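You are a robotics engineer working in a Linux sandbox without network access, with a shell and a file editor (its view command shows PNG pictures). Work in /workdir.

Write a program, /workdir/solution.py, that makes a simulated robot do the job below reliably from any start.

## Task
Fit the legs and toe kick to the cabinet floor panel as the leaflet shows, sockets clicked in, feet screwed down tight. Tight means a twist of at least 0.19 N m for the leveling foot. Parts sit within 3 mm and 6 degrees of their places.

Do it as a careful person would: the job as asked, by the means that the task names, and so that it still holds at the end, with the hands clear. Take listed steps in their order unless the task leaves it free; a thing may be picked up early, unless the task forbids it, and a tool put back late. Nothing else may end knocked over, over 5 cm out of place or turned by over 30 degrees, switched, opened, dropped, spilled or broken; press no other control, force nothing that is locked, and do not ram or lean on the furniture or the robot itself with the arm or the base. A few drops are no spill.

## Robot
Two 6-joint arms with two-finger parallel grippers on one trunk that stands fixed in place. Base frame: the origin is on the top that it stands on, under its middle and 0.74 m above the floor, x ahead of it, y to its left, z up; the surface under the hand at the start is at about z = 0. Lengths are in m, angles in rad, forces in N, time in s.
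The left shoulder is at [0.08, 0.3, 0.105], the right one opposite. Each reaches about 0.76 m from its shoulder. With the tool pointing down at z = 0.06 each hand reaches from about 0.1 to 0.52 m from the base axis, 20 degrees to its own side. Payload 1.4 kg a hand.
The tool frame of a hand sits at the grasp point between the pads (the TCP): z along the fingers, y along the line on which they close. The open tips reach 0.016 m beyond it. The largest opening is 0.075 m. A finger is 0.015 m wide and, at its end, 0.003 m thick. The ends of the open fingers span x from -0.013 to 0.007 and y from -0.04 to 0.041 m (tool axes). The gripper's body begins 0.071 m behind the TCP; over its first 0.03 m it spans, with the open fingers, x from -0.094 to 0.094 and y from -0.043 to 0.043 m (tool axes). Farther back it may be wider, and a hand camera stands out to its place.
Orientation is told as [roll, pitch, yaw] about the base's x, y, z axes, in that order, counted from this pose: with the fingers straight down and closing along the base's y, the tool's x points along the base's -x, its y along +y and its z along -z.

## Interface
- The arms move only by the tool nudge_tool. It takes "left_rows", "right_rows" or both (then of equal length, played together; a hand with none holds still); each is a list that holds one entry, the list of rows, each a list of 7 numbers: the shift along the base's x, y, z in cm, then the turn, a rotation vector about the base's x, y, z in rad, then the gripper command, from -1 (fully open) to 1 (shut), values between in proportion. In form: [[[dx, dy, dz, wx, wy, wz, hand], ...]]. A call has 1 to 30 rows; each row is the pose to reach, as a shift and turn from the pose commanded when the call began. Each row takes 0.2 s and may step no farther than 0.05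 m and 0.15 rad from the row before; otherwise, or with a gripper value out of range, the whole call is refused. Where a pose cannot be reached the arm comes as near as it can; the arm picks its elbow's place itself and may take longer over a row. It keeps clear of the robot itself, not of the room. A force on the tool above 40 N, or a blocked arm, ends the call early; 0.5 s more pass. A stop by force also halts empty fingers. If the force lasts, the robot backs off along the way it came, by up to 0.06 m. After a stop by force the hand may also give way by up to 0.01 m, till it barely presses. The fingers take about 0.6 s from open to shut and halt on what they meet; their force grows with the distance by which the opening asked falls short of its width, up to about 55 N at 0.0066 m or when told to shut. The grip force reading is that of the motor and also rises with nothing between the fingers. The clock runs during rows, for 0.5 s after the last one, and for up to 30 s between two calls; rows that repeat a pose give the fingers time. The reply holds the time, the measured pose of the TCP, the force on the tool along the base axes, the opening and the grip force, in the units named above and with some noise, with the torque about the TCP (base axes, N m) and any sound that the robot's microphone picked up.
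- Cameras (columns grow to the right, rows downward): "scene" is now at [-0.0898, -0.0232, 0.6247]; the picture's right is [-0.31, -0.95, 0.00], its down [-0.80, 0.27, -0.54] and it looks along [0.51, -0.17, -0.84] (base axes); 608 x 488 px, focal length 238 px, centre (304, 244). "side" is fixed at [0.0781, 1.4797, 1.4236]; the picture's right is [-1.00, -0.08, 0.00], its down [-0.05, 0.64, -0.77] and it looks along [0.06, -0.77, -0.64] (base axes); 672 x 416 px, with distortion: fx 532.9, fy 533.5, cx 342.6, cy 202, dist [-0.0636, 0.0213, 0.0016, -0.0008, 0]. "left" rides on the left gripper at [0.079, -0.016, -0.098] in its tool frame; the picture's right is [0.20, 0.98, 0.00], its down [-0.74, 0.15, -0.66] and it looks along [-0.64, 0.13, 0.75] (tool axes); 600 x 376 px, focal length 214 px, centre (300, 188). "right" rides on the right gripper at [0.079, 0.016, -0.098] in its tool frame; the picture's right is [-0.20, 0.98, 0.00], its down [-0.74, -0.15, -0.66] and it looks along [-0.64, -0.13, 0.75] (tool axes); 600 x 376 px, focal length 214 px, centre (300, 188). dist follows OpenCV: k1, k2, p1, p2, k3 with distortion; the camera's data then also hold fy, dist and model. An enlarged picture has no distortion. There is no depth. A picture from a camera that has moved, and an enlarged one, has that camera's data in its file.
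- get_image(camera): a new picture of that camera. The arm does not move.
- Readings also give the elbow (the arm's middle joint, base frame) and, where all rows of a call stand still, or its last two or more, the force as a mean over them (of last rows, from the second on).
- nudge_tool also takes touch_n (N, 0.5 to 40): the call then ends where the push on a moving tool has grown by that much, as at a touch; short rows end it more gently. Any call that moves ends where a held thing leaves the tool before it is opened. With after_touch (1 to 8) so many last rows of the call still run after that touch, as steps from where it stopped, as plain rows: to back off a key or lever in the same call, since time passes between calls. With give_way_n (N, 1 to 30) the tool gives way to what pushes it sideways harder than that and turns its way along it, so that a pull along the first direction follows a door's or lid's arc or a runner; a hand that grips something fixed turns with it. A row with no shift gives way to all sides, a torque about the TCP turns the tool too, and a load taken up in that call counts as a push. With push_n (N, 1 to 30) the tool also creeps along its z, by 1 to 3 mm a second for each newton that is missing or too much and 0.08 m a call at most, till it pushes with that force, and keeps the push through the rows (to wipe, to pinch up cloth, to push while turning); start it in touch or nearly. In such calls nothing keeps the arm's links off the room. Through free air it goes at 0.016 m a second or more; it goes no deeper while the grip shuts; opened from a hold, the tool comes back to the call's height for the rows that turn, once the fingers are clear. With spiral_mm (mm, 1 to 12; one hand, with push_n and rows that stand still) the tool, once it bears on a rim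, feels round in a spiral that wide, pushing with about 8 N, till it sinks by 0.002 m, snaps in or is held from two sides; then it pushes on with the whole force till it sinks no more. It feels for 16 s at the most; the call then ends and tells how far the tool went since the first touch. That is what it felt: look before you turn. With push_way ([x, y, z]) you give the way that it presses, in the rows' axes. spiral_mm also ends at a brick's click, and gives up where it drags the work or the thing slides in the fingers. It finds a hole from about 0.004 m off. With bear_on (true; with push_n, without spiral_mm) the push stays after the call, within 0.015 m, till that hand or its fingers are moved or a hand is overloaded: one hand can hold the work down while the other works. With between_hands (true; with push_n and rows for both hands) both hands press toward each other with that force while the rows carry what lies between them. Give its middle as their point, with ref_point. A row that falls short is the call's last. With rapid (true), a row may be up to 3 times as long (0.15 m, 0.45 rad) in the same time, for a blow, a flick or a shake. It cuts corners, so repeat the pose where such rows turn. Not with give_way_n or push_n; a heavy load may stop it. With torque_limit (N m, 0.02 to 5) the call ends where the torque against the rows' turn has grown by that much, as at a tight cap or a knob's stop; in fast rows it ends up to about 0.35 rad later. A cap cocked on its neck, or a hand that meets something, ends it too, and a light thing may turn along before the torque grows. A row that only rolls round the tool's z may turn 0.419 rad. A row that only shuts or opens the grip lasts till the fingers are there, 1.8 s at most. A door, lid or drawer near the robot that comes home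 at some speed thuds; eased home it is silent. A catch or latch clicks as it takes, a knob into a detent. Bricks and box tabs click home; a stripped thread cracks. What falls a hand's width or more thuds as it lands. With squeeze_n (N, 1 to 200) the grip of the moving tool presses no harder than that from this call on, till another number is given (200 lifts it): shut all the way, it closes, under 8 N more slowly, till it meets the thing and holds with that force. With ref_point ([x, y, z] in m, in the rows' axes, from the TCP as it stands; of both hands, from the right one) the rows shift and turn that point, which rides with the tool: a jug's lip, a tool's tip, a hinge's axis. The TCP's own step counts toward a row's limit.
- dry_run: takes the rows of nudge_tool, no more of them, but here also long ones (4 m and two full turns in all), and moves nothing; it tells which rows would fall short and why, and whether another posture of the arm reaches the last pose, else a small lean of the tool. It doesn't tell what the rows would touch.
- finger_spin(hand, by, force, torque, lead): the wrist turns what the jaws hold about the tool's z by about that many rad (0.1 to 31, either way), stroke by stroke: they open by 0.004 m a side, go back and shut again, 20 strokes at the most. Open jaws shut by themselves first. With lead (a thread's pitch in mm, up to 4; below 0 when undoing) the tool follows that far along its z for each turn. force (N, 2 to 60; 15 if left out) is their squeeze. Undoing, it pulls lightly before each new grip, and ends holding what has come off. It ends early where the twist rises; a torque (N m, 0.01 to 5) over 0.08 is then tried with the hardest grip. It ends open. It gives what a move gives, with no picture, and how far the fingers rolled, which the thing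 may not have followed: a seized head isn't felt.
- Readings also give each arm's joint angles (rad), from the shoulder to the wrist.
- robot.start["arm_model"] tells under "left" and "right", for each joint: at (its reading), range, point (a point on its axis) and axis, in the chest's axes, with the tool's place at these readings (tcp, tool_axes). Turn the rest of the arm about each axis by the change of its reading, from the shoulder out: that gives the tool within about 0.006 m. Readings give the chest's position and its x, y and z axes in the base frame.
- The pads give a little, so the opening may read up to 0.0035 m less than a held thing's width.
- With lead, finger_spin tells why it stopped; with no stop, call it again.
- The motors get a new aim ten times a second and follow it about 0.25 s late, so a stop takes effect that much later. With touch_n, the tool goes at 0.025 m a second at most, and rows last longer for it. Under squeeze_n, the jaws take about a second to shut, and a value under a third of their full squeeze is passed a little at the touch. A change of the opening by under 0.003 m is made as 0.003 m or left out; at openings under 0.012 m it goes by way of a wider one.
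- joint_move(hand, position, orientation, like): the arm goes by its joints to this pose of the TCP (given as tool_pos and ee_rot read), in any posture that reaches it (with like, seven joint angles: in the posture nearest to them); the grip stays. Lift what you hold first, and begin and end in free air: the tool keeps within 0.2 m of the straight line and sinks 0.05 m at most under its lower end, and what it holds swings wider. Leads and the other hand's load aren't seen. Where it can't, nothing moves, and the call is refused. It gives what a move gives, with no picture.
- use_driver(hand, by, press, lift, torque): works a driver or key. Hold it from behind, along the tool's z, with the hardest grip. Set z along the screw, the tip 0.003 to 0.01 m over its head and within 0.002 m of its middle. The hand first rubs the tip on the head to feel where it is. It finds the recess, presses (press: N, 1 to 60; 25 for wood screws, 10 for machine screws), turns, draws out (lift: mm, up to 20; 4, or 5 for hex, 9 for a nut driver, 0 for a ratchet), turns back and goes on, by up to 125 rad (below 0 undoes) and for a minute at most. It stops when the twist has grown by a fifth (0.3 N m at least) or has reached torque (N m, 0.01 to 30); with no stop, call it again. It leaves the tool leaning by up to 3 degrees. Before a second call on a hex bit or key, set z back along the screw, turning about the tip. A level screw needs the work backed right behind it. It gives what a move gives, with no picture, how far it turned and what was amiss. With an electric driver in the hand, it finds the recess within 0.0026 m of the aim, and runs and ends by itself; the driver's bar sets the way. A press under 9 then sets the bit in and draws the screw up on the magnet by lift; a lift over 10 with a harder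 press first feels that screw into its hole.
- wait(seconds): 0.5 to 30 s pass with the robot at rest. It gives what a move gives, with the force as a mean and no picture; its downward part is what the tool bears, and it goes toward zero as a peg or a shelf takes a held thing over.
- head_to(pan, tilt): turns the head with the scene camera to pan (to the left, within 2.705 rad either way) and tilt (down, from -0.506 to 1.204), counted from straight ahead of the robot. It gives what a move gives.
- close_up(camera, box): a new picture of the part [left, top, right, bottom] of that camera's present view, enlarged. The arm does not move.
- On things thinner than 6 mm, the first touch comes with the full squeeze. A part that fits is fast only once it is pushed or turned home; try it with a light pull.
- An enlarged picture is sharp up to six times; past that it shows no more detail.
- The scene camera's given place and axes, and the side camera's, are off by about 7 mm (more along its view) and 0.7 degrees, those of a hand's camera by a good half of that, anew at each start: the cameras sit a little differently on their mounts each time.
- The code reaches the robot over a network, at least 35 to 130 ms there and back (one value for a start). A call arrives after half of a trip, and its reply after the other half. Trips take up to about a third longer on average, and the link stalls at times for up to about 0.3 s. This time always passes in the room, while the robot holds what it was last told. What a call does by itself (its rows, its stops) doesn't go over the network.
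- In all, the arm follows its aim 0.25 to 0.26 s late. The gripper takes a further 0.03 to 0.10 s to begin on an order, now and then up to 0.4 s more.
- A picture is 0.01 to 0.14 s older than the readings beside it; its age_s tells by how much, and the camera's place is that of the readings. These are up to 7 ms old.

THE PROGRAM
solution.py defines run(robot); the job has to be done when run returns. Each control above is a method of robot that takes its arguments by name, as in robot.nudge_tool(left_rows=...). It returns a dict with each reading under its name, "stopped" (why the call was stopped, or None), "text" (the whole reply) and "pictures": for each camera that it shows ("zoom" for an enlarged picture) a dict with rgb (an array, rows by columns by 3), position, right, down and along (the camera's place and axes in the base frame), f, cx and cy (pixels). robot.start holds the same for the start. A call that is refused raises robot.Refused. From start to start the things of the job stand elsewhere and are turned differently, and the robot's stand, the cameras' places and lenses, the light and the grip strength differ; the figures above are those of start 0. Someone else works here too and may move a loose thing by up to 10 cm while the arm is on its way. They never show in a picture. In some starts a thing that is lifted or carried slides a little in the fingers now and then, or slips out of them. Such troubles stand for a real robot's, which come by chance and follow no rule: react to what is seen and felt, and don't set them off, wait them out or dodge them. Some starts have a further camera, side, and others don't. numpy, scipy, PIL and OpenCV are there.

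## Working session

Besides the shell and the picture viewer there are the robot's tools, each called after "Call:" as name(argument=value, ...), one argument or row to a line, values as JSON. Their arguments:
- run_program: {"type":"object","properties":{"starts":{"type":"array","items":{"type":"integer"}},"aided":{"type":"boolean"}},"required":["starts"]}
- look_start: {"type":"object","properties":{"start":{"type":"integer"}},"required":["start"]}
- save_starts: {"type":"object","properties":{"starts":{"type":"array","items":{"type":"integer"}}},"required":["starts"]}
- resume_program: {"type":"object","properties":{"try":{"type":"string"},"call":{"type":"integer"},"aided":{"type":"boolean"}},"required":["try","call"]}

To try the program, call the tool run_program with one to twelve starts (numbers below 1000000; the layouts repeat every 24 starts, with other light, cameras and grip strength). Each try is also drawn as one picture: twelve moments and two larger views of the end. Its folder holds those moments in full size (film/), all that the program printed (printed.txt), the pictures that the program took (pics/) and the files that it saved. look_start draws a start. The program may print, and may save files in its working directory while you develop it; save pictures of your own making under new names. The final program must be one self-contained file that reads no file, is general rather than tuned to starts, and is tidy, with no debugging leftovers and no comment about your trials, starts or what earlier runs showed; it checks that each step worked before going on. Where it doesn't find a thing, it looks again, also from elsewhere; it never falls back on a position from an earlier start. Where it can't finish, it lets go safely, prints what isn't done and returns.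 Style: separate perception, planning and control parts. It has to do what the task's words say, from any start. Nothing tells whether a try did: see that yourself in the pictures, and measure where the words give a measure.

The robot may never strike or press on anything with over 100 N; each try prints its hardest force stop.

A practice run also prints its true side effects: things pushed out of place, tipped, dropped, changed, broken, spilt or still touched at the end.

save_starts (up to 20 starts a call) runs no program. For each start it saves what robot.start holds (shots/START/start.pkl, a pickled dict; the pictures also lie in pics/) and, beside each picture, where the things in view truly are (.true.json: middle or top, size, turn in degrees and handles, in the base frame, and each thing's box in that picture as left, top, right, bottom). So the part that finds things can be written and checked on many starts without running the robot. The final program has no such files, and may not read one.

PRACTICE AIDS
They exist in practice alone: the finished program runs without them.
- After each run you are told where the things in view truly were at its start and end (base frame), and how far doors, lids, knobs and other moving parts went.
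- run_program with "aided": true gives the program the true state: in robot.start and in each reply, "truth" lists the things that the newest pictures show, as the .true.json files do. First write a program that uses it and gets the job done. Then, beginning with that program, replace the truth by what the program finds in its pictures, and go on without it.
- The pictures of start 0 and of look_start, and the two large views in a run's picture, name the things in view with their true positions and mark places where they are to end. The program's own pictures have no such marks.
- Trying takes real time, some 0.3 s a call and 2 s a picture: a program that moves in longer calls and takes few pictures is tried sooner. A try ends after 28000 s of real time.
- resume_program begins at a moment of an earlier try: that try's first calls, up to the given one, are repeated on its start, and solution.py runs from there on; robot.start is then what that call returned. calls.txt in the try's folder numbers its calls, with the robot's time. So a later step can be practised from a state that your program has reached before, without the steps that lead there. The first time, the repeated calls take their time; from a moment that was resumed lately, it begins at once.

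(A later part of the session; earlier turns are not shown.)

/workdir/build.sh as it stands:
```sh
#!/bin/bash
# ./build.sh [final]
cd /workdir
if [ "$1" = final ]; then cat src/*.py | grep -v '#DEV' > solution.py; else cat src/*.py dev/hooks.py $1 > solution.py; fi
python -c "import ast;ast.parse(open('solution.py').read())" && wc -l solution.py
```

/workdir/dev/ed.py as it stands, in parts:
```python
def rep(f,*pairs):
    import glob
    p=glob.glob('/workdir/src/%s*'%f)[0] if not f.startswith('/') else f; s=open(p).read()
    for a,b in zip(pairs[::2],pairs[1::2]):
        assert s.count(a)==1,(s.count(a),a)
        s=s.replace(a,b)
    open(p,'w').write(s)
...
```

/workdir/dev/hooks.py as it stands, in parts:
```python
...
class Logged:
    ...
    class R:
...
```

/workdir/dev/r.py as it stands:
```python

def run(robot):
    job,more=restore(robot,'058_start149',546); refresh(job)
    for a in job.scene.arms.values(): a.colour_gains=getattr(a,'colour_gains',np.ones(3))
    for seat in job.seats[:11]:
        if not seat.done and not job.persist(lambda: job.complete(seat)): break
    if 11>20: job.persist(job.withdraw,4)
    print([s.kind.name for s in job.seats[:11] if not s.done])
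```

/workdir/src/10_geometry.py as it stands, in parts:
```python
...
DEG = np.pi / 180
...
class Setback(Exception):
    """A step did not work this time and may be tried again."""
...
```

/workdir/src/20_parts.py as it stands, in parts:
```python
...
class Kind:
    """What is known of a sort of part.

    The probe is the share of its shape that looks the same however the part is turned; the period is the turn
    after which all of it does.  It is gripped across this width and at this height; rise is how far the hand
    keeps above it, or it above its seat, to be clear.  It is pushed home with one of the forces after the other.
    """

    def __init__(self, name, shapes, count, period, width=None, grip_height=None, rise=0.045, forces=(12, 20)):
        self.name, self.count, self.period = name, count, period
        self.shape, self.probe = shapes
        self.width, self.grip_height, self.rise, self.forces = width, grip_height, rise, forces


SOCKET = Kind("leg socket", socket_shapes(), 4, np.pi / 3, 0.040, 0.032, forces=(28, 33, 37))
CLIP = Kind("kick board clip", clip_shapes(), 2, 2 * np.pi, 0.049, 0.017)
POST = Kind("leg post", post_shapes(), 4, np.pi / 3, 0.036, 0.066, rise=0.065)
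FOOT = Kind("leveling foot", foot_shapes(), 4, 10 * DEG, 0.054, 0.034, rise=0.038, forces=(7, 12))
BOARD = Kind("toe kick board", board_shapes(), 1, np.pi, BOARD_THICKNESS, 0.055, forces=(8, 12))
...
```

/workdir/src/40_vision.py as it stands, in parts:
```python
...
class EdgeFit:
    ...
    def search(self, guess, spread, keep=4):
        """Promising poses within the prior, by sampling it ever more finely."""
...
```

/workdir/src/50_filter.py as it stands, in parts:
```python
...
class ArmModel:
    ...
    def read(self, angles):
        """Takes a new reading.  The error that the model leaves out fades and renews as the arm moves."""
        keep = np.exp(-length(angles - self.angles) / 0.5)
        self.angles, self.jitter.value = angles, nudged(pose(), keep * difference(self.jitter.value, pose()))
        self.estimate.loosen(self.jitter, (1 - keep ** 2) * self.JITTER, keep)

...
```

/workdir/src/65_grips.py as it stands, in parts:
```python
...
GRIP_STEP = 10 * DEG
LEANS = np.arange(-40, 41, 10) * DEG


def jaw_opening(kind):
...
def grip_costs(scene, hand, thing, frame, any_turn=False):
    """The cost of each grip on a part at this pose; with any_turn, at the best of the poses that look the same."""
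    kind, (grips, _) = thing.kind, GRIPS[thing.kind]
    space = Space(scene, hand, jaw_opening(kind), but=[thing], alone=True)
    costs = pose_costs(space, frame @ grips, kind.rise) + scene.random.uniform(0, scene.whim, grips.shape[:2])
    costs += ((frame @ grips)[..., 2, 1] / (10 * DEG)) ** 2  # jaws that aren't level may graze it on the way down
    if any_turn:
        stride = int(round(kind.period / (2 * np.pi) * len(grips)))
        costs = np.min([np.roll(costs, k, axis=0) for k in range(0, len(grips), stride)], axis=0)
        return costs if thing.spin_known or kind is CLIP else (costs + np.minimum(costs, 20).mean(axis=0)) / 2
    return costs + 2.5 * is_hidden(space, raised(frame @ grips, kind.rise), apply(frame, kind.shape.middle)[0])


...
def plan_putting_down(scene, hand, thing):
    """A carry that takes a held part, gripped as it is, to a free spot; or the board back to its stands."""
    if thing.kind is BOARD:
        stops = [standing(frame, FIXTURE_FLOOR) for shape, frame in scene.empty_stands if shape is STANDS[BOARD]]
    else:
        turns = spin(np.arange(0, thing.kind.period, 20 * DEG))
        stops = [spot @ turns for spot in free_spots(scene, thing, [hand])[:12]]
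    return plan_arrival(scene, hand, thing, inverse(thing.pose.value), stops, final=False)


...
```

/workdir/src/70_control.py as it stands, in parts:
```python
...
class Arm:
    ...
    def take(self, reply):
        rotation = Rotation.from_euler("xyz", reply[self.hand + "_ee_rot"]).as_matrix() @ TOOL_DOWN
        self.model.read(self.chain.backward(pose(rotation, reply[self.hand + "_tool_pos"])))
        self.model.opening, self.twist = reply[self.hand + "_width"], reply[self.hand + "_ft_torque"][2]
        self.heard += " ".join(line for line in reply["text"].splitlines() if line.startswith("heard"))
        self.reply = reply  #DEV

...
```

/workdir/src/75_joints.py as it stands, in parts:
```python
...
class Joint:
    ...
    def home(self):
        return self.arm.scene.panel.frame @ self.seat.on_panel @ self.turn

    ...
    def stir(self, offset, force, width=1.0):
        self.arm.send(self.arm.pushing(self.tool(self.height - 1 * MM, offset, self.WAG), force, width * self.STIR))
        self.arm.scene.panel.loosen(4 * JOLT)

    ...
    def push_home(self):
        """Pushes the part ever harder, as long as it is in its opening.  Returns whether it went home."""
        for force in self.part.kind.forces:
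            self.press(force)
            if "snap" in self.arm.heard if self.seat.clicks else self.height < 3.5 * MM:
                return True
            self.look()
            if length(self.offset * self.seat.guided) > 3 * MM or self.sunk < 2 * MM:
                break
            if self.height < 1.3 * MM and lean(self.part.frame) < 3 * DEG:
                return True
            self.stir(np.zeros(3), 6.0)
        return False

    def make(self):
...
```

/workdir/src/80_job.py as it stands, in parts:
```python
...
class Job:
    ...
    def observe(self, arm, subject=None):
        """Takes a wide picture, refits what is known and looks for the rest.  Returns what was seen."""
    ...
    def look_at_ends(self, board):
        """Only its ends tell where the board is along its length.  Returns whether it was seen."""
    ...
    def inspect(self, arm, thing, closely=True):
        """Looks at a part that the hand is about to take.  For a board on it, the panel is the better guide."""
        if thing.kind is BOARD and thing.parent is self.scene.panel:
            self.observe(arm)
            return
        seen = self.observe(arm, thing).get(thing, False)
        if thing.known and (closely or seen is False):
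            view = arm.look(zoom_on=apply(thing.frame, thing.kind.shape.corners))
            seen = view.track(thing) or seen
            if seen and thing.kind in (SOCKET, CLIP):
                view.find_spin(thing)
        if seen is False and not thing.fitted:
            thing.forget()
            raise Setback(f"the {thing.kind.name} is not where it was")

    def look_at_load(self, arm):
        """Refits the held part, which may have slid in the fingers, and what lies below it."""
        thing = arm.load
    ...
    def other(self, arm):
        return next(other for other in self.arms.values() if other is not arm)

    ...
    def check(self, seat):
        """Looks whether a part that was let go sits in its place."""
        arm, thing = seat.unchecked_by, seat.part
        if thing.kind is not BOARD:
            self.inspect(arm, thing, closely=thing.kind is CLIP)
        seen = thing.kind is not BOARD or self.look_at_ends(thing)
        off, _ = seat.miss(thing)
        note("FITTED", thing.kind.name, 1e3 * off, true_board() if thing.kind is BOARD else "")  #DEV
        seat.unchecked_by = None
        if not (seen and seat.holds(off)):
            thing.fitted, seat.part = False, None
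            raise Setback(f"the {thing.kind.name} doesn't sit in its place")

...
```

```bash
cd /workdir; cat src/55_scene.py
```

```text
# ======================================================================================
# Perception: the scene, and what one picture tells about it
# ======================================================================================

CELL = 0.04
CELLS = np.array(list(itertools.product(np.arange(-0.1, 0.66, CELL), np.arange(-0.7, 0.71, CELL), [0.0])))
FIT_FLOOR = variances([0.15 * MM] * 3, [0.12 * DEG] * 3)
LEANING = [shift(z=height) @ pose(rot(20 * DEG * axis)) for height in (0.01, 0.025, 0.04) for axis in ring(1.0, 0, 8)]


def lying(sideways, turn):
    """The spread of a pose that rests on a level surface."""
    return variances(sideways, sideways, 0.3 * MM, 0.2 * DEG, 0.2 * DEG, turn)


class Scene:
    def __init__(self, start):
        self.estimate = Filter()
        self.arms = {hand: ArmModel(hand, start, self.estimate) for hand in HANDS}
        self.things = [Thing(kind, self.estimate) for kind in KINDS for _ in range(kind.count)]
        self.panel, self.board, self.leaflet = self.things[:3]
        self.calibrated, self.empty_stands, self.hunches, self.glimpses = False, [], [], {}
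        self.footholds = [arm.chain.base for arm in self.arms.values()]
        self.viewpoints, self.refusals = ({hand: [] for hand in HANDS} for _ in range(2))
        self.random, self.whim, self.drags = np.random.default_rng(0), 0.0, 0

    def all(self, kind):
        return [thing for thing in self.things if thing.kind is kind]

    def known(self):
        return [thing for thing in self.things if thing.known]

    def missing(self):
        return [thing for thing in self.things if thing.pose.value is None]

    def blank(self, kind):
        return next((thing for thing in self.missing() if thing.kind is kind), None)

    def loose(self, kind):
        return [thing for thing in self.all(kind) if thing.known and not thing.fitted]

    def likely_cells(self):
        """What is missing most likely lies where it was last seen, where there was a hunch, or near its fellows."""
        kinds = {thing.kind for thing in self.missing()}
        leads = [(thing.last_seen, 0.11, 10) for thing in self.missing() if thing.last_seen is not None]
        leads += [(place, 0.04, 10) for kind, place, _ in self.hunches if kind in kinds and self.is_vacant(place, kind)]
        leads += [(thing.frame[:3, 3], 0.18, 4) for kind in kinds for thing in self.loose(kind)]
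        bumps = [weight * np.exp(-(length(CELLS - place) / width) ** 2) for place, width, weight in leads]
        return 1 + np.max(bumps + [np.zeros(len(CELLS))], axis=0)

    def floor(self, point, kind):
        """The height at which a part of this kind rests there."""
        if self.panel.known and PANEL.shape.distance(apply(inverse(self.panel.frame), point))[0] < 1 * MM:
            return PANEL_TOP
        return FIXTURE_FLOOR if kind in STANDS else 0.0

    def is_table(self, points):
        """Which points surely lie on the table: those between the places where something has stood."""
        sides = ConvexHull(self.footholds).equations
        return np.all(points[:, :2] @ sides[:, :2].T + sides[:, 2] < 0, axis=1)

    def bodies(self, but=()):
        """The shape and pose of everything on the table that is known."""
        stands = [(STANDS[thing.kind], thing.frame) for thing in self.known() if thing.in_stand] + self.empty_stands
        return [(thing.shape, thing.frame) for thing in self.known() if thing not in but] + stands

    def blockers(self, arm, camera, but=None):
        """What may stand in a hand camera's sight: shapes, their poses in the camera's frame, and margins."""
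        view, hands = inverse(camera), [(arm, inverse(arm.mount.value))]
        if self.board.held and self.board.parent is not arm:
            hands.append((self.board.parent, view @ self.board.parent.frame))
        fingers = [(FINGERS[side], tool @ shift(y=side * owner.opening / 2), 1.5 * MM)
                   for owner, tool in hands for side in FINGERS]
        margins = {PANEL.shape: -0.5 * MM, STANDS[POST]: -6 * MM, STANDS[BOARD]: -4 * MM}
        bodies = [(shape, view @ frame, margins.get(shape, 1 * MM)) for shape, frame in self.bodies([but])]
        return [(PALM, tool, 2 * MM) for _, tool in hands] + fingers + bodies

    def cells_in_sight(self, arm, camera, picture):
        """For each cell of the table, how much of a part on it would show, if it is near and steeply seen."""
        near = (length(CELLS - camera[:3, 3]) < 0.5) & (length(CELLS[:, :2] - camera[:2, 3]) < 1.7 * camera[2, 3])
        points = (CELLS[near, None] + np.vstack([ring(0.025, 0.02, 4), 0.04 * Z])).reshape(-1, 3)
        share = np.zeros(len(CELLS))
        shown = EdgeFit(picture, None, self.blockers(arm, camera)).unblocked(apply(inverse(camera), points))
        share[near] = shown.reshape(-1, 5).mean(axis=1)
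        return share

    def is_free(self, point, room, kind):
        """Whether there is this much room round a point, but for the stands that this kind of part may be in."""
        bodies = [(shape, frame) for shape, frame in self.bodies() if shape is not STANDS.get(kind)]
        return all(shape.distance(apply(inverse(frame), point))[0] > room for shape, frame in bodies)

    def is_vacant(self, place, kind):
        """Whether a small part can stand there, as far as is known."""
        return self.is_free(place + 0.028 * Z, 0.011, kind)


class View:
    """One picture from a hand's camera."""

    def __init__(self, scene, hand, data):
        self.scene, self.arm = scene, scene.arms[hand]
        self.picture = Picture.of(data, self.arm.colour_gains)
        self.arm.read(self.arm.chain.backward(camera_pose(data) @ inverse(self.arm.read_mount)))

    @property
    def camera(self):
        return self.arm.frame @ self.arm.mount.value

    def fit(self, shape, thing=None, picture=None):
        return EdgeFit(picture or self.picture, shape, self.scene.blockers(self.arm, self.camera, thing))

    def predict(self, thing):
        return self.arm.camera().inverse() @ thing.belief()

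    def prior(self, thing):
        belief = self.predict(thing)
        return belief.frame, self.scene.estimate.spread_of(belief)

    def accept(self, thing, match):
        """Takes a match into the filter; a distant or poor one counts for less."""
        thing.misses, thing.sightings = 0, thing.sightings + 1
        doubt = 20 if thing.kind is LEAFLET else 1 if match.quality > 0.5 else 4
        doubt *= max(1, length(match.frame[:3, 3]) / 0.22)
        self.scene.estimate.correct(lambda: self.predict(thing), match, doubt ** 2 * FIT_FLOOR)

    def calibrate_mount(self):
        """The fingers show in every picture, and so tell how the camera sits on the hand."""
        eye = self.arm.read_mount[:3, 3]

        def predict():
            return self.arm.mount.belief().inverse() @ Belief(shift(*eye))

        fit = EdgeFit(self.picture, finger_edges(self.arm.opening, eye))
        match = fit.best(predict().frame, self.scene.estimate.spread_of(predict()))
        note("mount", self.arm.hand, match and match.quality)  #DEV
        if match and match.quality > 0.45:
            self.scene.estimate.correct(predict, match, variances([0.5 * MM] * 3, [0.2 * DEG] * 3))

    def balance_colours(self):
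        """The fingers are grey, and so tell the camera's colour cast."""
        colours = self.picture.colours_at(apply(inverse(self.arm.mount.value), finger_patches(self.arm.opening))) + 1
        gains = FINGER_TINT / np.median(colours / colours[:, 1:2], axis=0)
        self.arm.colour_gains *= gains / gains.mean()

    def track(self, thing, leeway=1.0):
        """Refits a known thing, which may have moved by so many times its leeway.

        Returns whether it was seen, or None if the picture can't tell.
        """
        frame, spread = self.prior(thing)
        fit, small = self.fit(thing.shape, thing), thing.shape.radius < 0.1
        size = self.picture.focal * thing.shape.radius / length(apply(frame, thing.shape.middle)[0])
        shown = len(fit.edges(frame, most=10 ** 4))
        share = shown / max(1, len(thing.shape.edges_from(inverse(frame)[:3, 3])))
        if size < 15 or shown < 25 or share < (0.4 if small else 0.1):
            return None
        match = fit.best(frame, spread)
        seen = bool(match and match.quality > (0.36 if small else 0.5) and match.surprise < 30)
        if leeway and (not seen or match.quality < 0.6):
            slope, extra = self.predict(thing).slope[:, thing.pose.span], leeway ** 2 * thing.leeway()
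            other = fit.best(frame, spread + slope @ extra @ slope.T)
            to_beat = max(0.48 if small else 0.58, match.quality + 0.09 if seen else 0)
            if other and other.count > (80 if thing.kind is PANEL else 45) and other.quality > to_beat:
                note("   MOVED", thing.kind.name, match and round(match.quality, 2), 1e3 * difference(self.camera @ other.frame, thing.frame))  #DEV
                thing.loosen(extra)
                if thing.kind is PANEL:  # either it has moved, or the arm is not where it was reckoned to be
                    self.arm.doubt((length(other.frame[:3, 3] - frame[:3, 3]) / 0.014) ** 2)
                match, seen = other, True
        note_fit("track", self, thing, match, seen)  #DEV
        if seen:
            self.accept(thing, match)
        elif share > (0.7 if small else 0.3) and size > 22:
            thing.misses += 1
        return seen

    def track_all(self, subject=None):
        """Refits the panel, the small parts and the subject, from near to far.  Other fitted parts stay put."""
        eye = self.camera[:3, 3]
        things = [thing for thing in self.scene.known() if thing is subject or thing.kind not in (LEAFLET, BOARD)]
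        things.sort(key=lambda thing: (thing.kind is not PANEL, length(thing.frame[:3, 3] - eye)))
        return {thing: self.track(thing, leeway=float(thing is subject or not thing.fitted)) for thing in things}

    def find_spin(self, thing):
        """Finds how a part is turned about its own axis, once its place is known."""
        frame, fit = self.predict(thing).frame, self.fit(thing.kind.shape, thing)
        turn = fit.slot_spin(frame) if thing.kind is CLIP else fit.best_spin(frame, thing.kind.period)
        note("spin", thing.kind.name, turn and round(turn / DEG), getattr(fit, "scores", ""))  #DEV
        if turn is not None and (abs(turn) > 7 * DEG or not thing.spin_known):
            thing.pose.value, thing.spin_known = thing.pose.value @ spin(turn), True
            axis = np.r_[0, 0, 0, thing.pose.value[:3, 2]]
            thing.loosen(np.outer(axis, axis) * (5 * DEG) ** 2)
            self.track(thing)

    def find_end(self, board):
        """Its long edges fit wherever the board is along them, so this goes by its end.  Returns whether that shows."""
        fit = self.fit(board.shape, board)
        slide = fit.best_slide(self.predict(board).frame)
        note("   end", slide and round(slide / MM, 2), getattr(fit, "scores", ""))  #DEV
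        if slide is not None and abs(slide) > 1.5 * MM:
            board.pose.value = board.pose.value @ shift(y=slide)
            board.loosen_lengthwise(2 * MM)
            self.track(board)
        return slide is not None

    def try_pose(self, thing, frame, spread, parent=None):
        thing.put(parent, frame, spread)
        match = self.fit(thing.shape, thing).best(*self.prior(thing))
        thing.put(None, None, 0 * spread)
        return match

    def adopt(self, thing, frame, spread, match, parent=None):
        thing.put(parent, frame, spread)
        thing.in_stand = thing.kind in STANDS and abs(frame[2, 3] - FIXTURE_FLOOR) < 2 * MM
        self.accept(thing, match)
        self.scene.footholds.append(thing.frame[:2, 3])
        note_fit("FOUND", self, thing, match, True)  #DEV
        if thing.kind is CLIP:
            self.find_spin(thing)

    def find_panel(self):
        panel, blue, spread = self.scene.panel, self.picture.blue_only(), lying(0.02, 6 * DEG)
        tries = []
        for frame in scan_label(blue, self.camera):
            panel.put(None, frame, spread)
            guess, prior = self.prior(panel)
            rough = self.fit(PANEL.probe, panel, blue).best(guess, prior)
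            if rough and rough.quality > 0.3:
                narrowed = np.linalg.inv(np.linalg.inv(prior) + 0.05 * rough.information)
                match = self.fit(PANEL.shape, panel).best(rough.frame, narrowed)
                tries += [(match, frame)] if match else []
                note_fit("try", self, panel, match, None)  #DEV
            panel.put(None, None, 0 * spread)
        match, frame = max(tries, key=lambda item: item[0].quality, default=(None, None))
        if match and match.quality > 0.55 and match.count > 150:
            self.adopt(panel, frame, spread, match)

    def is_paper(self, match):
        """Whether a mostly colourless sheet shows where the leaflet was matched."""
        across, up = np.meshgrid(np.linspace(-0.19, 0.19, 14), np.linspace(0.06, 0.9, 10))
        points = apply(match.frame, np.outer(across, Y) + np.outer(up, SHEET_RISE))
        points = points[self.fit(LEAFLET.shape).unblocked(points)]
        if len(points) < 20:
            return False
        colours = self.picture.colours_at(points)
        return np.mean(np.ptp(colours, axis=1) < 0.3 * (colours.max(axis=1) + 10)) > 0.65

    def bears_out(self, kind, match, within):
        """Notes a match as a hunch, and returns whether a picture from elsewhere gave the same one."""
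        place, eye = (self.camera @ match.frame)[:3, 3], self.camera[:3, 3]
        self.scene.hunches.append((kind, place, eye))
        return any(kind is sort and length(place - there) < within and length(eye - seen_from) > 0.05
                   for sort, there, seen_from in self.scene.hunches)

    def find_long(self, thing, rails, least_count, least_quality):
        """Looks for a big thing along the picture's straight lines.

        Unless one of its ends shows, that is only a glimpse.  Other edges may mimic it, so it is mostly seen twice.
        """
        def inside(point):
            return 0 < point[0] < 0.7 and abs(point[1]) < 0.7 and self.scene.is_free(point, 0.01, thing.kind)

        def plausible(frame):
            faces_robot = thing.kind is BOARD or frame[:2, 0] @ frame[:2, 3] > 0.6 * length(frame[:2, 3])
            spine = thing.shape.middle * (1, 0, 0.2) + np.outer(np.linspace(-0.17, 0.17, 7), Y)
            return faces_robot and all(self.scene.is_free(point, 0.005, thing.kind) for point in apply(frame, spine))

        def convinces(match):
            good = match and match.count >= least_count and match.quality > least_quality
            return good and length(match.frame[:3, 3]) < 0.5 and (thing.kind is BOARD or self.is_paper(match))

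        fit, tries = self.fit(thing.shape), []
        for frame in itertools.islice(filter(plausible, scan_lines(fit, self.camera, rails, inside)[:40]), 6):
            spread = variances(0.015, 0.015, 0.5 * MM, 0.3 * DEG, 0.3 * DEG, 2.5 * DEG)
            spread[3:, 3:] += np.outer(frame[:3, 1], frame[:3, 1]) * (0.1 * lean(frame)) ** 2
            match = self.try_pose(thing, frame, spread)
            note_fit("try", self, thing, match, None, frame)  #DEV
            if convinces(match):
                self.scene.glimpses[thing] = self.camera @ match.frame
                ends = fit.end_edges(match.frame)
                if len(ends) >= 12 and self.picture.agreement(match.frame[None], ends, 1.0).mean() > 0.55:
                    tries.append((match, frame, spread))
        match, frame, spread = max(tries, key=lambda item: item[0].quality, default=(None, None, None))
        clear = match and thing.kind is BOARD and match.quality > 0.75 and length(match.frame[:3, 3]) < 0.45
        if match and self.bears_out(thing.kind, match, 0.025) or clear:
            self.adopt(thing, frame, spread, match)

    def colour_fits(self, kind, frame):
        """Clips are orange, feet are grey, and sockets and posts are black."""
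        radius, height = {SOCKET: (0.018, SOCKET_HEIGHT), CLIP: (0.0225, 0.022), POST: (0.012, POST_SHOULDER),
                          FOOT: (0.015, FOOT_HEIGHT)}[kind]
        red, green, blue = colour = np.median(self.picture.colours_at(apply(frame, ring(radius, height, 16))), axis=0)
        around = np.median(self.picture.colours_at(apply(frame, ring(0.05, 0, 24))), axis=0)
        orange, darkness = (red - green) / (red + green + 10), colour.mean() / (around.mean() + 1)
        self.colour = np.round([orange, darkness, (red - blue) / (red + blue + 10)], 2)  #DEV
        if kind is CLIP:
            return orange > 0.17
        return orange < 0.17 and (darkness > 0.55 if kind is FOOT else darkness < 1.5)

    def standing_guesses(self, kind, cells):
        centres = [cell + self.scene.floor(cell, kind) * Z for cell in cells]
        frames = scan_patches(self.fit(kind.probe), self.camera, [pose()], centres, CELL)
        frames = [shift(*frame[:2, 3], self.scene.floor(frame[:3, 3] * (1, 1, 0), kind)) for frame in frames]
        frames = [frame for frame in frames if self.scene.is_vacant(frame[:3, 3], kind)]
        return [(frame, lying(6 * MM, 0.5 * DEG)) for frame in apart(frames, 0.012)[:8]]

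    def leaning_guesses(self, thing, cells):
        """A part that was dropped may lean on something near where it fell."""
        if thing.dropped_at is None:
            return []
        fellows = [other.frame[:2, 3] for other in self.scene.known() if other.kind is thing.kind]
        near = cells[length(cells[:, :2] - thing.dropped_at) < 0.13]
        frames = scan_patches(self.fit(thing.kind.probe), self.camera, LEANING, near, CELL)
        frames = [frame for frame in frames if all(length(frame[:2, 3] - place) > 0.045 for place in fellows)
                  and self.colour_fits(thing.kind, inverse(self.camera) @ frame)]
        return [(frame, variances([7 * MM] * 3, 9 * DEG, 9 * DEG, 0.5 * DEG)) for frame in frames[:6]]

    def find_small(self, cells):
        tries = []
        for blank in filter(None, map(self.scene.blank, (SOCKET, CLIP, POST, FOOT))):
            for frame, spread in self.standing_guesses(blank.kind, cells) + self.leaning_guesses(blank, cells):
                match = self.try_pose(blank, frame, spread)
                if match and match.count > 44 and match.quality > 0.43 and self.colour_fits(blank.kind, match.frame):
                    tries.append((match.quality - 0.06 * (lean(frame) > 0), match, frame, spread, blank.kind))
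                note_fit("try", self, blank, match, (getattr(self, "colour", None), round(lean(frame) / DEG)), frame)  #DEV
        for merit, match, frame, spread, kind in sorted(tries, key=lambda item: -item[0]):
            blank = self.scene.blank(kind)
            if blank is None or not self.scene.is_vacant((self.camera @ match.frame)[:3, 3], kind):
                continue
            clear = merit > 0.53 and match.count > 50 and length(match.frame[:3, 3]) < 0.43
            if self.bears_out(kind, match, 8 * MM) or clear:
                self.adopt(blank, frame, spread, match)

    def find_in_seat(self, kind, place):
        """A part that was dropped may have fallen into this place on the panel."""
        thing, panel = self.scene.blank(kind), self.scene.panel
        if thing is None or thing.last_seen is None or not panel.known:
            return
        lengthwise = (10 if kind is BOARD else 1.5) * MM
        spread = variances(1.5 * MM, lengthwise, 4 * MM, 1.5 * DEG, 3 * DEG, 0.5 * DEG)
        match = self.try_pose(thing, place, spread, panel)
        note_fit("seat", self, thing, match, None)  #DEV
        if match and match.count > 50 and match.quality > 0.58 and length(match.frame[:3, 3]) < 0.43:
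            if kind is BOARD or self.colour_fits(kind, match.frame):
                self.adopt(thing, place, spread, match, panel)

    def find_missing(self):
        """Looks for all that is not known yet, and returns which cells were searched."""
        scene = self.scene
        if not scene.panel.known:
            self.find_panel()
        in_sight = scene.cells_in_sight(self.arm, self.camera, self.picture)
        if not scene.calibrated:
            return in_sight > 0.9
        if not scene.board.known:
            tilts = [0.0] if scene.board.last_seen is None else [0.0, BOARD_PLAY, -BOARD_PLAY]
            self.find_long(scene.board, [board_rail(tilt) for tilt in tilts], 130, 0.62)
        if scene.panel.known and not scene.leaflet.known:
            self.find_long(scene.leaflet, [(pose(), 0.002)], 70, 0.68)
        self.find_small(CELLS[in_sight > 0.3])
        return scene.cells_in_sight(self.arm, self.camera, self.picture) > 0.9


def board_rail(tilt):
    """The board in its stands, tipped so far and with an upper edge over the y axis; and that edge's height."""
    rest = pose(rot(tilt * Y), (FIXTURE_FLOOR + abs(np.sin(tilt)) * BOARD_THICKNESS / 2) * Z)
    edge = apply(rest, BOARD_HEIGHT * Z - BOARD_THICKNESS / 2 * X)[0]
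    return shift(-edge[0]) @ rest, edge[2]


def apart(frames, distance):
    kept = []
    for frame in frames:
        if all(length(frame[:3, 3] - other[:3, 3]) > distance for other in kept):
            kept.append(frame)
    return kept
```

```bash
cd /workdir; cat dev/mkr.sh; cat dev/ed.py; ls dev | tr '\n' ' '; grep -h "CARRY.*leveling" runs/0{52,58,71}_*/out.txt | awk '{print $NF, $(NF-1), $(NF-2)}' | head -5; grep -h "CARRY.*leveling" runs/071_start1091/out.txt
```

```text
#!/bin/bash
# mkr.sh RUN CALL NSEATS
cat > /workdir/dev/r.py <<F

def run(robot):
    job,more=restore(robot,'$1',$2); refresh(job)
    for a in job.scene.arms.values(): a.colour_gains=getattr(a,'colour_gains',np.ones(3))
    for seat in job.seats[:${3:-99}]:
        if not seat.done and not job.persist(lambda: job.complete(seat)): break
    if ${3:-99}>20: job.persist(job.withdraw,4)
    print([s.kind.name for s in job.seats[:${3:-99}] if not s.done])
F
cd /workdir; ./build.sh dev/r.py
def rep(f,*pairs):
    import glob
    p=glob.glob('/workdir/src/%s*'%f)[0] if not f.startswith('/') else f; s=open(p).read()
    for a,b in zip(pairs[::2],pairs[1::2]):
        assert s.count(a)==1,(s.count(a),a)
        s=s.replace(a,b)
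    open(p,'w').write(s)
def cut(f,start,end,new):
    import glob
    p=glob.glob('/workdir/src/%s*'%f)[0]; s=open(p).read()
    assert s.count(start)==1,(s.count(start),start)
    a=s.index(start); b=s.index(end,a+1) if end else len(s)
    open(p,'w').write(s[:a]+new+s[b:])
005_start1.pk 005_start3.pk 005_start7.pk cal1.py ck.py col.py drop.py e1.py e2.py e3.py e4.py ed.py ends.py ends2.py fitpost.py g1.py g2.py g3.py g4.py g5.py g6.py g7.py g8.py hooks.py k1.py k2.py kin.py ld.py logw.py mkr.sh mock.py o1.py o2.py r.py replay.py sc.pk sc1.py sc2.py sc3.py sc4.pk sc4.py sc5.py st.py st2.py t0.py t1.py t10.py t11.py t12.py t13.py t14.py t15.py t2.py t20.py t21.py t22.py t3.py t4.py t5.py t6.py t7.py t8.py t9.py tr.py unused.py v.py vis0.py wb.py x.py -69.25] -17.44 [-12.21
] -89. -15.69
-39.59] -19.18 -6.98
] -164.5 -3.86
-48.82] -28.05 [-13.08
[444 1223s] CARRY right leveling foot [ 0.25 -0.44 -0.  ] [0.36 0.16 0.11] True 4.655740564251007 [ 10.47 -39.07  28.76]
[550 1560s] CARRY right leveling foot [ 0.41 -0.33  0.  ] [ 0.35 -0.11  0.11] True 2.193996259787296 [  1.75 -19.95   9.9 ]
[648 1853s] CARRY right leveling foot [ 0.2  -0.32  0.  ] [0.23 0.17 0.11] True 3.368465009415038 [ 10.47 -28.76  39.07]
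[764 2177s] CARRY right leveling foot [ 0.12 -0.22  0.  ] [ 0.22 -0.1   0.11] True 8.50744066517763 [ 0. 30.  0.]
```

```bash
cd /workdir/dev; cat > leanstat.py <<'E'
import glob,re,collections,numpy as np
from scipy.spatial.transform import Rotation as R
st=collections.defaultdict(list)
def vec(s): return np.array([float(x) for x in s.split()])
for f in sorted(glob.glob('/workdir/runs/0[4-7]*_start*/out.txt')):
    if int(f.split('/')[3][:3])<45: continue
    L=open(f).read().splitlines(); cur=None
    for l in L:
        m=re.search(r'CARRY (\w+) (.*?) \[.*\] (True|False) ([\d.]+) \[(.*)\]',l)
        if m:
            r=R.from_rotvec(np.radians(vec(m[5]))).as_matrix()
            ln=round(np.degrees(np.arctan2(-r[2,0],r[2,2]))/10)*10
            cur=dict(kind=m[2],lean=ln,at=0,push=[],f=f.split('/')[3],sb=0) if m[3]=='True' else None
            if cur: st[(m[2],ln)].append(cur)
        elif cur and ' at ' in l: cur['at']+=1
        elif cur and 'pushed' in l:
            m=re.search(r'pushed (\d+) \[(.*?)\]',l); cur['push'].append(vec(m[2]))
        elif cur and 'SETBACK' in l: cur['sb']+=1
        elif 'FITTED' in l: cur=None
for k in sorted(st):
    v=st[k]; p=[c['push'][0] for c in v if c['push']]
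    if not p: continue
    p=np.array(p)
    print(k,len(v),'at %.1f'%np.mean([c['at'] for c in v]),'npush %.2f'%np.mean([len(c['push']) for c in v]),'sb %.2f'%np.mean([c['sb'] for c in v]),'off %.1f/%.1f'%(np.median(np.hypot(p[:,0],p[:,1])),np.max(np.hypot(p[:,0],p[:,1]))),'h %.1f/%.1f'%(np.median(p[:,2]),p[:,2].max()))
E
python leanstat.py
```

```text
('kick board clip', -40) 5 at 1.2 npush 0.40 sb 1.00 off 1.4/1.7 h 0.1/0.4
('kick board clip', -30) 13 at 2.3 npush 0.77 sb 0.31 off 0.7/1.5 h 0.1/0.7
('kick board clip', -20) 26 at 2.9 npush 0.96 sb 0.04 off 1.2/2.7 h -0.4/0.7
('kick board clip', -10) 79 at 3.4 npush 0.95 sb 0.14 off 0.9/2.4 h -0.5/20.5
('kick board clip', 0) 63 at 3.8 npush 0.87 sb 0.37 off 0.7/2.1 h -0.0/0.7
('kick board clip', 20) 9 at 10.0 npush 2.89 sb 0.56 off 1.8/3.4 h 20.0/20.7
('leg post', -40) 7 at 3.0 npush 1.00 sb 0.00 off 1.4/2.1 h 0.8/1.3
('leg post', -30) 13 at 3.0 npush 1.00 sb 0.00 off 1.4/2.6 h 0.6/1.1
('leg post', -20) 219 at 3.3 npush 1.00 sb 0.00 off 1.4/2.9 h 0.6/1.6
('leg post', -10) 81 at 3.2 npush 1.00 sb 0.00 off 1.1/2.7 h 0.4/1.3
('leg socket', -40) 2 at 7.0 npush 1.00 sb 0.00 off 2.3/2.6 h -0.3/-0.3
('leg socket', -30) 20 at 3.4 npush 1.00 sb 0.00 off 2.1/3.1 h -0.8/1.0
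('leg socket', -20) 61 at 3.7 npush 1.08 sb 0.03 off 1.9/4.8 h -1.3/8.0
('leg socket', -10) 136 at 4.3 npush 1.12 sb 0.04 off 1.4/4.4 h -1.7/8.7
('leg socket', 0) 75 at 4.4 npush 0.99 sb 0.04 off 1.2/3.3 h -1.9/7.4
('leg socket', 10) 9 at 3.0 npush 1.00 sb 0.00 off 0.7/2.1 h -1.8/-0.5
('leg socket', 20) 24 at 3.2 npush 1.00 sb 0.12 off 1.1/2.3 h -1.5/7.2
('leg socket', 30) 10 at 3.0 npush 1.00 sb 0.00 off 1.5/2.7 h -1.1/0.4
('leg socket', 40) 3 at 2.0 npush 0.67 sb 0.33 off 1.8/2.0 h -1.2/0.3
('leveling foot', -40) 7 at 4.7 npush 1.14 sb 0.00 off 1.4/9.1 h 0.4/14.2
('leveling foot', -30) 82 at 3.9 npush 0.99 sb 0.01 off 1.1/2.3 h 0.3/1.2
('leveling foot', -20) 223 at 3.7 npush 0.98 sb 0.03 off 1.0/2.1 h 0.2/1.0
('leveling foot', 20) 1 at 7.0 npush 1.00 sb 0.00 off 2.4/2.4 h 0.7/0.7
('leveling foot', 30) 7 at 18.1 npush 0.86 sb 0.57 off 5.5/6.7 h 2.2/4.2
('toe kick board', -30) 27 at 3.6 npush 1.22 sb 0.41 off 2.6/10.5 h -2.3/13.3
('toe kick board', -20) 62 at 3.9 npush 1.02 sb 0.08 off 1.9/4.6 h -2.8/20.0
('toe kick board', -10) 8 at 2.2 npush 0.75 sb 0.38 off 3.0/7.0 h -3.7/-3.0
('toe kick board', 0) 5 at 0.6 npush 0.20 sb 1.60 off 2.1/2.1 h -5.3/-5.3
('toe kick board', 10) 12 at 2.5 npush 0.83 sb 0.42 off 6.2/8.6 h -4.8/-1.1
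('toe kick board', 20) 17 at 2.5 npush 0.88 sb 0.18 off 4.7/9.4 h -3.7/10.4
('toe kick board', 30) 1 at 3.0 npush 1.00 sb 0.00 off 5.9/5.9 h -6.2/-6.2
```

```bash
cd /workdir/dev; cat >> leanstat.py <<'E'
for k in [('kick board clip',20),('leveling foot',30),('leveling foot',20),('toe kick board',10),('toe kick board',20),('toe kick board',0),('leg socket',40)]:
    print(k,[(c['f'].replace('start',''),c['at'],c['sb']) for c in st[k]])
E
python leanstat.py | tail -7
```

```text
('kick board clip', 20) [('050_113', 3, 0), ('050_116', 22, 1), ('050_116', 3, 0), ('053_137', 27, 1), ('053_137', 0, 1), ('053_140', 0, 1), ('056_137', 3, 0), ('071_185', 23, 1), ('071_185', 9, 0)]
('leveling foot', 30) [('046_1043', 3, 0), ('046_1091', 60, 3), ('049_107', 20, 1), ('052_131', 19, 0), ('058_155', 11, 0), ('071_1043', 3, 0), ('071_1091', 11, 0)]
('leveling foot', 20) [('052_127', 7, 0)]
('toe kick board', 10) [('049_108', 3, 0), ('049_111', 3, 0), ('050_122', 0, 2), ('050_122', 0, 3), ('050_123', 3, 0), ('051_122', 3, 0), ('052_130', 3, 0), ('053_135', 3, 0), ('053_136', 3, 0), ('053_142', 3, 0), ('058_153', 3, 0), ('058_153', 3, 0)]
('toe kick board', 20) [('046_1011', 3, 0), ('046_1081', 3, 0), ('046_23', 3, 0), ('046_23', 3, 0), ('049_108', 3, 0), ('049_109', 3, 0), ('050_120', 3, 0), ('050_122', 0, 1), ('052_122', 0, 1), ('052_122', 0, 1), ('053_135', 4, 0), ('054_141', 3, 0), ('054_141', 3, 0), ('058_149', 3, 0), ('058_149', 3, 0), ('062_149', 3, 0), ('062_149', 3, 0)]
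('toe kick board', 0) [('050_112', 3, 0), ('050_122', 0, 3), ('052_122', 0, 1), ('052_122', 0, 1), ('052_122', 0, 3)]
('leg socket', 40) [('050_113', 0, 1), ('071_183', 3, 0), ('071_185', 3, 0)]
```

```bash
cd /workdir; grep -H "LOST" runs/0{4[5-9],5*,71}_start*/out.txt | sed 's/runs\///; s/\/out.txt//' | awk '{print $1,$2,$4,$5,$6}' | head -60; grep -c "Setback" runs/0{59,60}_start*/printed.txt | tr '\n' ' '; cat runs/0{59,60,71}_start*/printed.txt | grep Setback | sort | uniq -c | sort -rn
```

```text
046_start1081:[268 668s] kick board clip
049_start110:[226 577s] kick board clip
050_start122:[492 966s] toe kick board
052_start122:[491 891s] toe kick board
053_start139:[261 592s] kick board clip
053_start139:[294 648s] kick board clip
053_start139:[468 990s] toe kick board
058_start148:[395 858s] toe kick board
071_start184:[265 754s] kick board clip
runs/059_start157/printed.txt:2 runs/059_start158/printed.txt:0 runs/059_start159/printed.txt:2 runs/059_start160/printed.txt:0 runs/059_start161/printed.txt:1 runs/059_start162/printed.txt:2 runs/059_start163/printed.txt:1 runs/059_start164/printed.txt:1 runs/059_start165/printed.txt:1 runs/059_start166/printed.txt:0 runs/059_start167/printed.txt:1 runs/059_start168/printed.txt:0 runs/060_start169/printed.txt:2 runs/060_start170/printed.txt:1 runs/060_start171/printed.txt:10 runs/060_start172/printed.txt:2 runs/060_start173/printed.txt:4 runs/060_start174/printed.txt:2 runs/060_start175/printed.txt:1 runs/060_start176/printed.txt:1 runs/060_start177/printed.txt:0 runs/060_start178/printed.txt:0 runs/060_start179/printed.txt:1 runs/060_start180/printed.txt:1      12 Setback: the toe kick board doesn't sit in its place
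     11 Setback: the kick board clip is not where it was
     10 Setback: the fingers missed the foot
      8 Setback: the leg socket is not where it was
      2 Setback: the leaflet can't be found
      1 Setback: the panel is not where it was
      1 Setback: the leveling foot is not where it was
      1 Setback: the leveling foot can't be found
      1 Setback: the leg post is not where it was
      1 Setback: the kick board clip doesn't go in
      1 Setback: the kick board clip can't be found
      1 Setback: the arm would meet the robot's body
      1 Setback: stopped in row 4 (right hand): the held thing left the tool; the commanded pose is now the
      1 Setback: stopped in row 3 (right hand): the held thing left the tool; the commanded pose is now the
      1 Setback: stopped in row 1 (right hand): the held thing left the tool; the commanded pose is now the
      1 Setback: no hand can do this with the leg socket
```

```bash
cd /workdir/dev; cat > x.py <<'E'
from ed import *
rep('20','''    keeps above it, or it above its seat, to be clear.  It is pushed home with one of the forces after the other.
    """

    def __init__(self, name, shapes, count, period, width=None, grip_height=None, rise=0.045, forces=(12, 20)):
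        self.name, self.count, self.period = name, count, period
        self.shape, self.probe = shapes
''','''    keeps above it, or it above its seat, to be clear.  It is pushed home with one of the forces after the other.
    A flat part doesn't show how it is tilted to a camera that looks straight down on it.
    """

    def __init__(self, name, shapes, count, period, width=None, grip_height=None, rise=0.045, forces=(12, 20),
                 flat=False):
        self.name, self.count, self.period, self.flat = name, count, period, flat
        self.shape, self.probe = shapes
''','2 * np.pi, 0.049, 0.017)','2 * np.pi, 0.049, 0.017, flat=True)','rise=0.038, forces=(7, 12))','rise=0.038, forces=(7, 12), flat=True)')
rep('65','''LEANS = np.arange(-40, 41, 10) * DEG
''','''LEANS = np.arange(-40, 41, 10) * DEG
FACE_ON = LEANS > 15 * DEG  # with these the hand's camera looks along the axis of the part
''','''    if any_turn:
        stride''','''    if any_turn:
        costs += 8 * kind.flat * FACE_ON
        stride''')
rep('75','''        """Pushes the part ever harder, as long as it is in its opening.  Returns whether it went home."""
''','''        """Pushes the part ever harder, as long as it is in its opening.  Returns whether it is to stay there.

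        A foot that sticks half way is left to settle, since pulling it off might take the post along.
        """
''','''            self.stir(np.zeros(3), 6.0)
        return False
''','''            self.stir(np.zeros(3), 6.0)
        return self.part.kind is FOOT and self.height < self.seat.depth / 2
''')
rep('80','''        """Looks at a part that the hand is about to take.  For a board on it, the panel is the better guide."""
        if thing.kind is BOARD and thing.parent is self.scene.panel:
            self.observe(arm)
            return
''','''        """Looks at the part under the hand, and returns whether it may be there.

        For a board on the panel, that is the better guide.
        """
        if thing.kind is BOARD and thing.parent is self.scene.panel:
            self.observe(arm)
            return True
''','''            raise Setback(f"the {thing.kind.name} is not where it was")

    def look_at_load''','''            raise Setback(f"the {thing.kind.name} is not where it was")
        return seen is not False

    def look_at_load''','''        if thing.kind is not BOARD:
            self.inspect(arm, thing, closely=thing.kind is CLIP)
        seen = thing.kind is not BOARD or self.look_at_ends(thing)
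''','''        if thing.kind is BOARD:
            seen = self.look_at_ends(thing)
        else:
            seen = self.inspect(arm, thing, closely=thing.kind is CLIP) or seat.clicks
''')
E
python x.py; cd ..; grep -n "checkpoint" runs/071_start1091/out.txt | tail -14 | head -5; dev/mkr.sh 071_start1091 761
```

```text
1232:[444 1223s] checkpoint 444 []
1411:[550 1559s] checkpoint 550 []
1607:[645 1852s] checkpoint 645 []
1820:[761 2177s] checkpoint 761 []
1925:[835 2373s] checkpoint 835 []
2703 solution.py
```

Call:
resume_program(
  try="runs/071_start1091",
  call=761,
)

```text
start 1091: the program ran to its end; ended at 1553 s after 109 calls; force stops 0; side effects: none; picture: runs/072_start1091/film.png
truly, at the start (base frame, m): leg post middle [0.21, -0.225, 0.057], turned -90.0 degrees; leg post middle [0.28, -0.225, 0.057], turned -90.0 degrees; leg post middle [0.35, -0.225, 0.057], turned -90.0 degrees; leg post middle [0.42, -0.225, 0.057], turned -90.0 degrees; kick board clip middle [0.356, 0.35, 0.015], turned -95.0 degrees; kick board clip middle [0.39, 0.475, 0.015], turned -87.0 degrees; toe kick board middle [0.365, 0.28, 0.042], turned 0.0 degrees; leg socket middle [0.183, 0.339, 0.019], turned -100.0 degrees; leveling foot middle [0.13, -0.222, 0.02], turned -91.0 degrees; leg socket middle [0.196, 0.488, 0.019], turned -44.0 degrees; leveling foot middle [0.206, -0.321, 0.02], turned -100.0 degrees; leg socket middle [0.27, 0.369, 0.019], turned -83.0 degrees; leveling foot middle [0.412, -0.33, 0.02], turned -113.0 degrees; leg socket middle [0.294, 0.469, 0.019], turned -59.0 degrees; leveling foot middle [0.257, -0.436, 0.02], turned -94.0 degrees; cabinet floor panel middle [0.3, 0.03, 0.009], turned -90.0 degrees
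truly, at the end (base frame, m): leg post middle [0.356, 0.165, 0.075], turned -31.0 degrees; leg post middle [0.225, -0.105, 0.075], turned -32.0 degrees; leg post middle [0.355, -0.105, 0.075], turned -87.0 degrees; leg post middle [0.226, 0.165, 0.075], turned 26.0 degrees; kick board clip middle [0.37, -0.105, 0.038], turned -90.0 degrees; kick board clip middle [0.371, 0.165, 0.038], turned -90.0 degrees; toe kick board middle [0.401, 0.029, 0.062], turned -90.0 degrees; leg socket middle [0.225, -0.105, 0.027], turned 89.0 degrees; leveling foot middle [0.225, -0.105, 0.124], turned 13.0 degrees; leg socket middle [0.226, 0.165, 0.027], turned -91.0 degrees; leveling foot middle [0.226, 0.165, 0.124], turned -72.0 degrees; leg socket middle [0.356, 0.165, 0.027], turned -150.0 degrees; leveling foot middle [0.356, -0.105, 0.124], turned -81.0 degrees; leg socket middle [0.355, -0.105, 0.027], turned -151.0 degrees; leveling foot middle [0.356, 0.165, 0.124], turned -62.0 degrees; screw box middle [0.358, -0.691, 0.238], turned -86.0 degrees
[]
```

```bash
cd /workdir; grep -E "CARRY|pushed|FITTED|SETB| at " runs/072_start1091/out.txt | tail -12 | cut -c1-200
```

```text
[764 3s] CARRY right leveling foot [ 0.12 -0.22  0.  ] [ 0.26 -0.4   0.  ] False 10.672386834833835 [ 0. 30.  0.]
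[789 31s] CARRY right leveling foot [ 0.26 -0.4   0.  ] [ 0.22 -0.1   0.11] True 1.8422694629067728 [-10.47 -18.13 -59.37]
[808 64s]    at [ 0.11 -0.3  -6.57  0.22  3.3   2.06]
[808 64s]    at [ 0.11 -0.3  -6.57  0.22  3.3   2.06]
[808 64s]    at [ 0.11 -0.3  -6.57  0.22  3.3   2.06]
[812 76s]    pushed 7 [ 0.33 -0.55  0.2   0.09  3.34  1.95] 
[815 79s] FITTED leveling foot [ -0.04  -0.14   0.05 -12.73   6.15   1.14] 
```

```bash
cd /workdir; ./build.sh; cp -r src src_bak_10
```

```text
2695 solution.py
```

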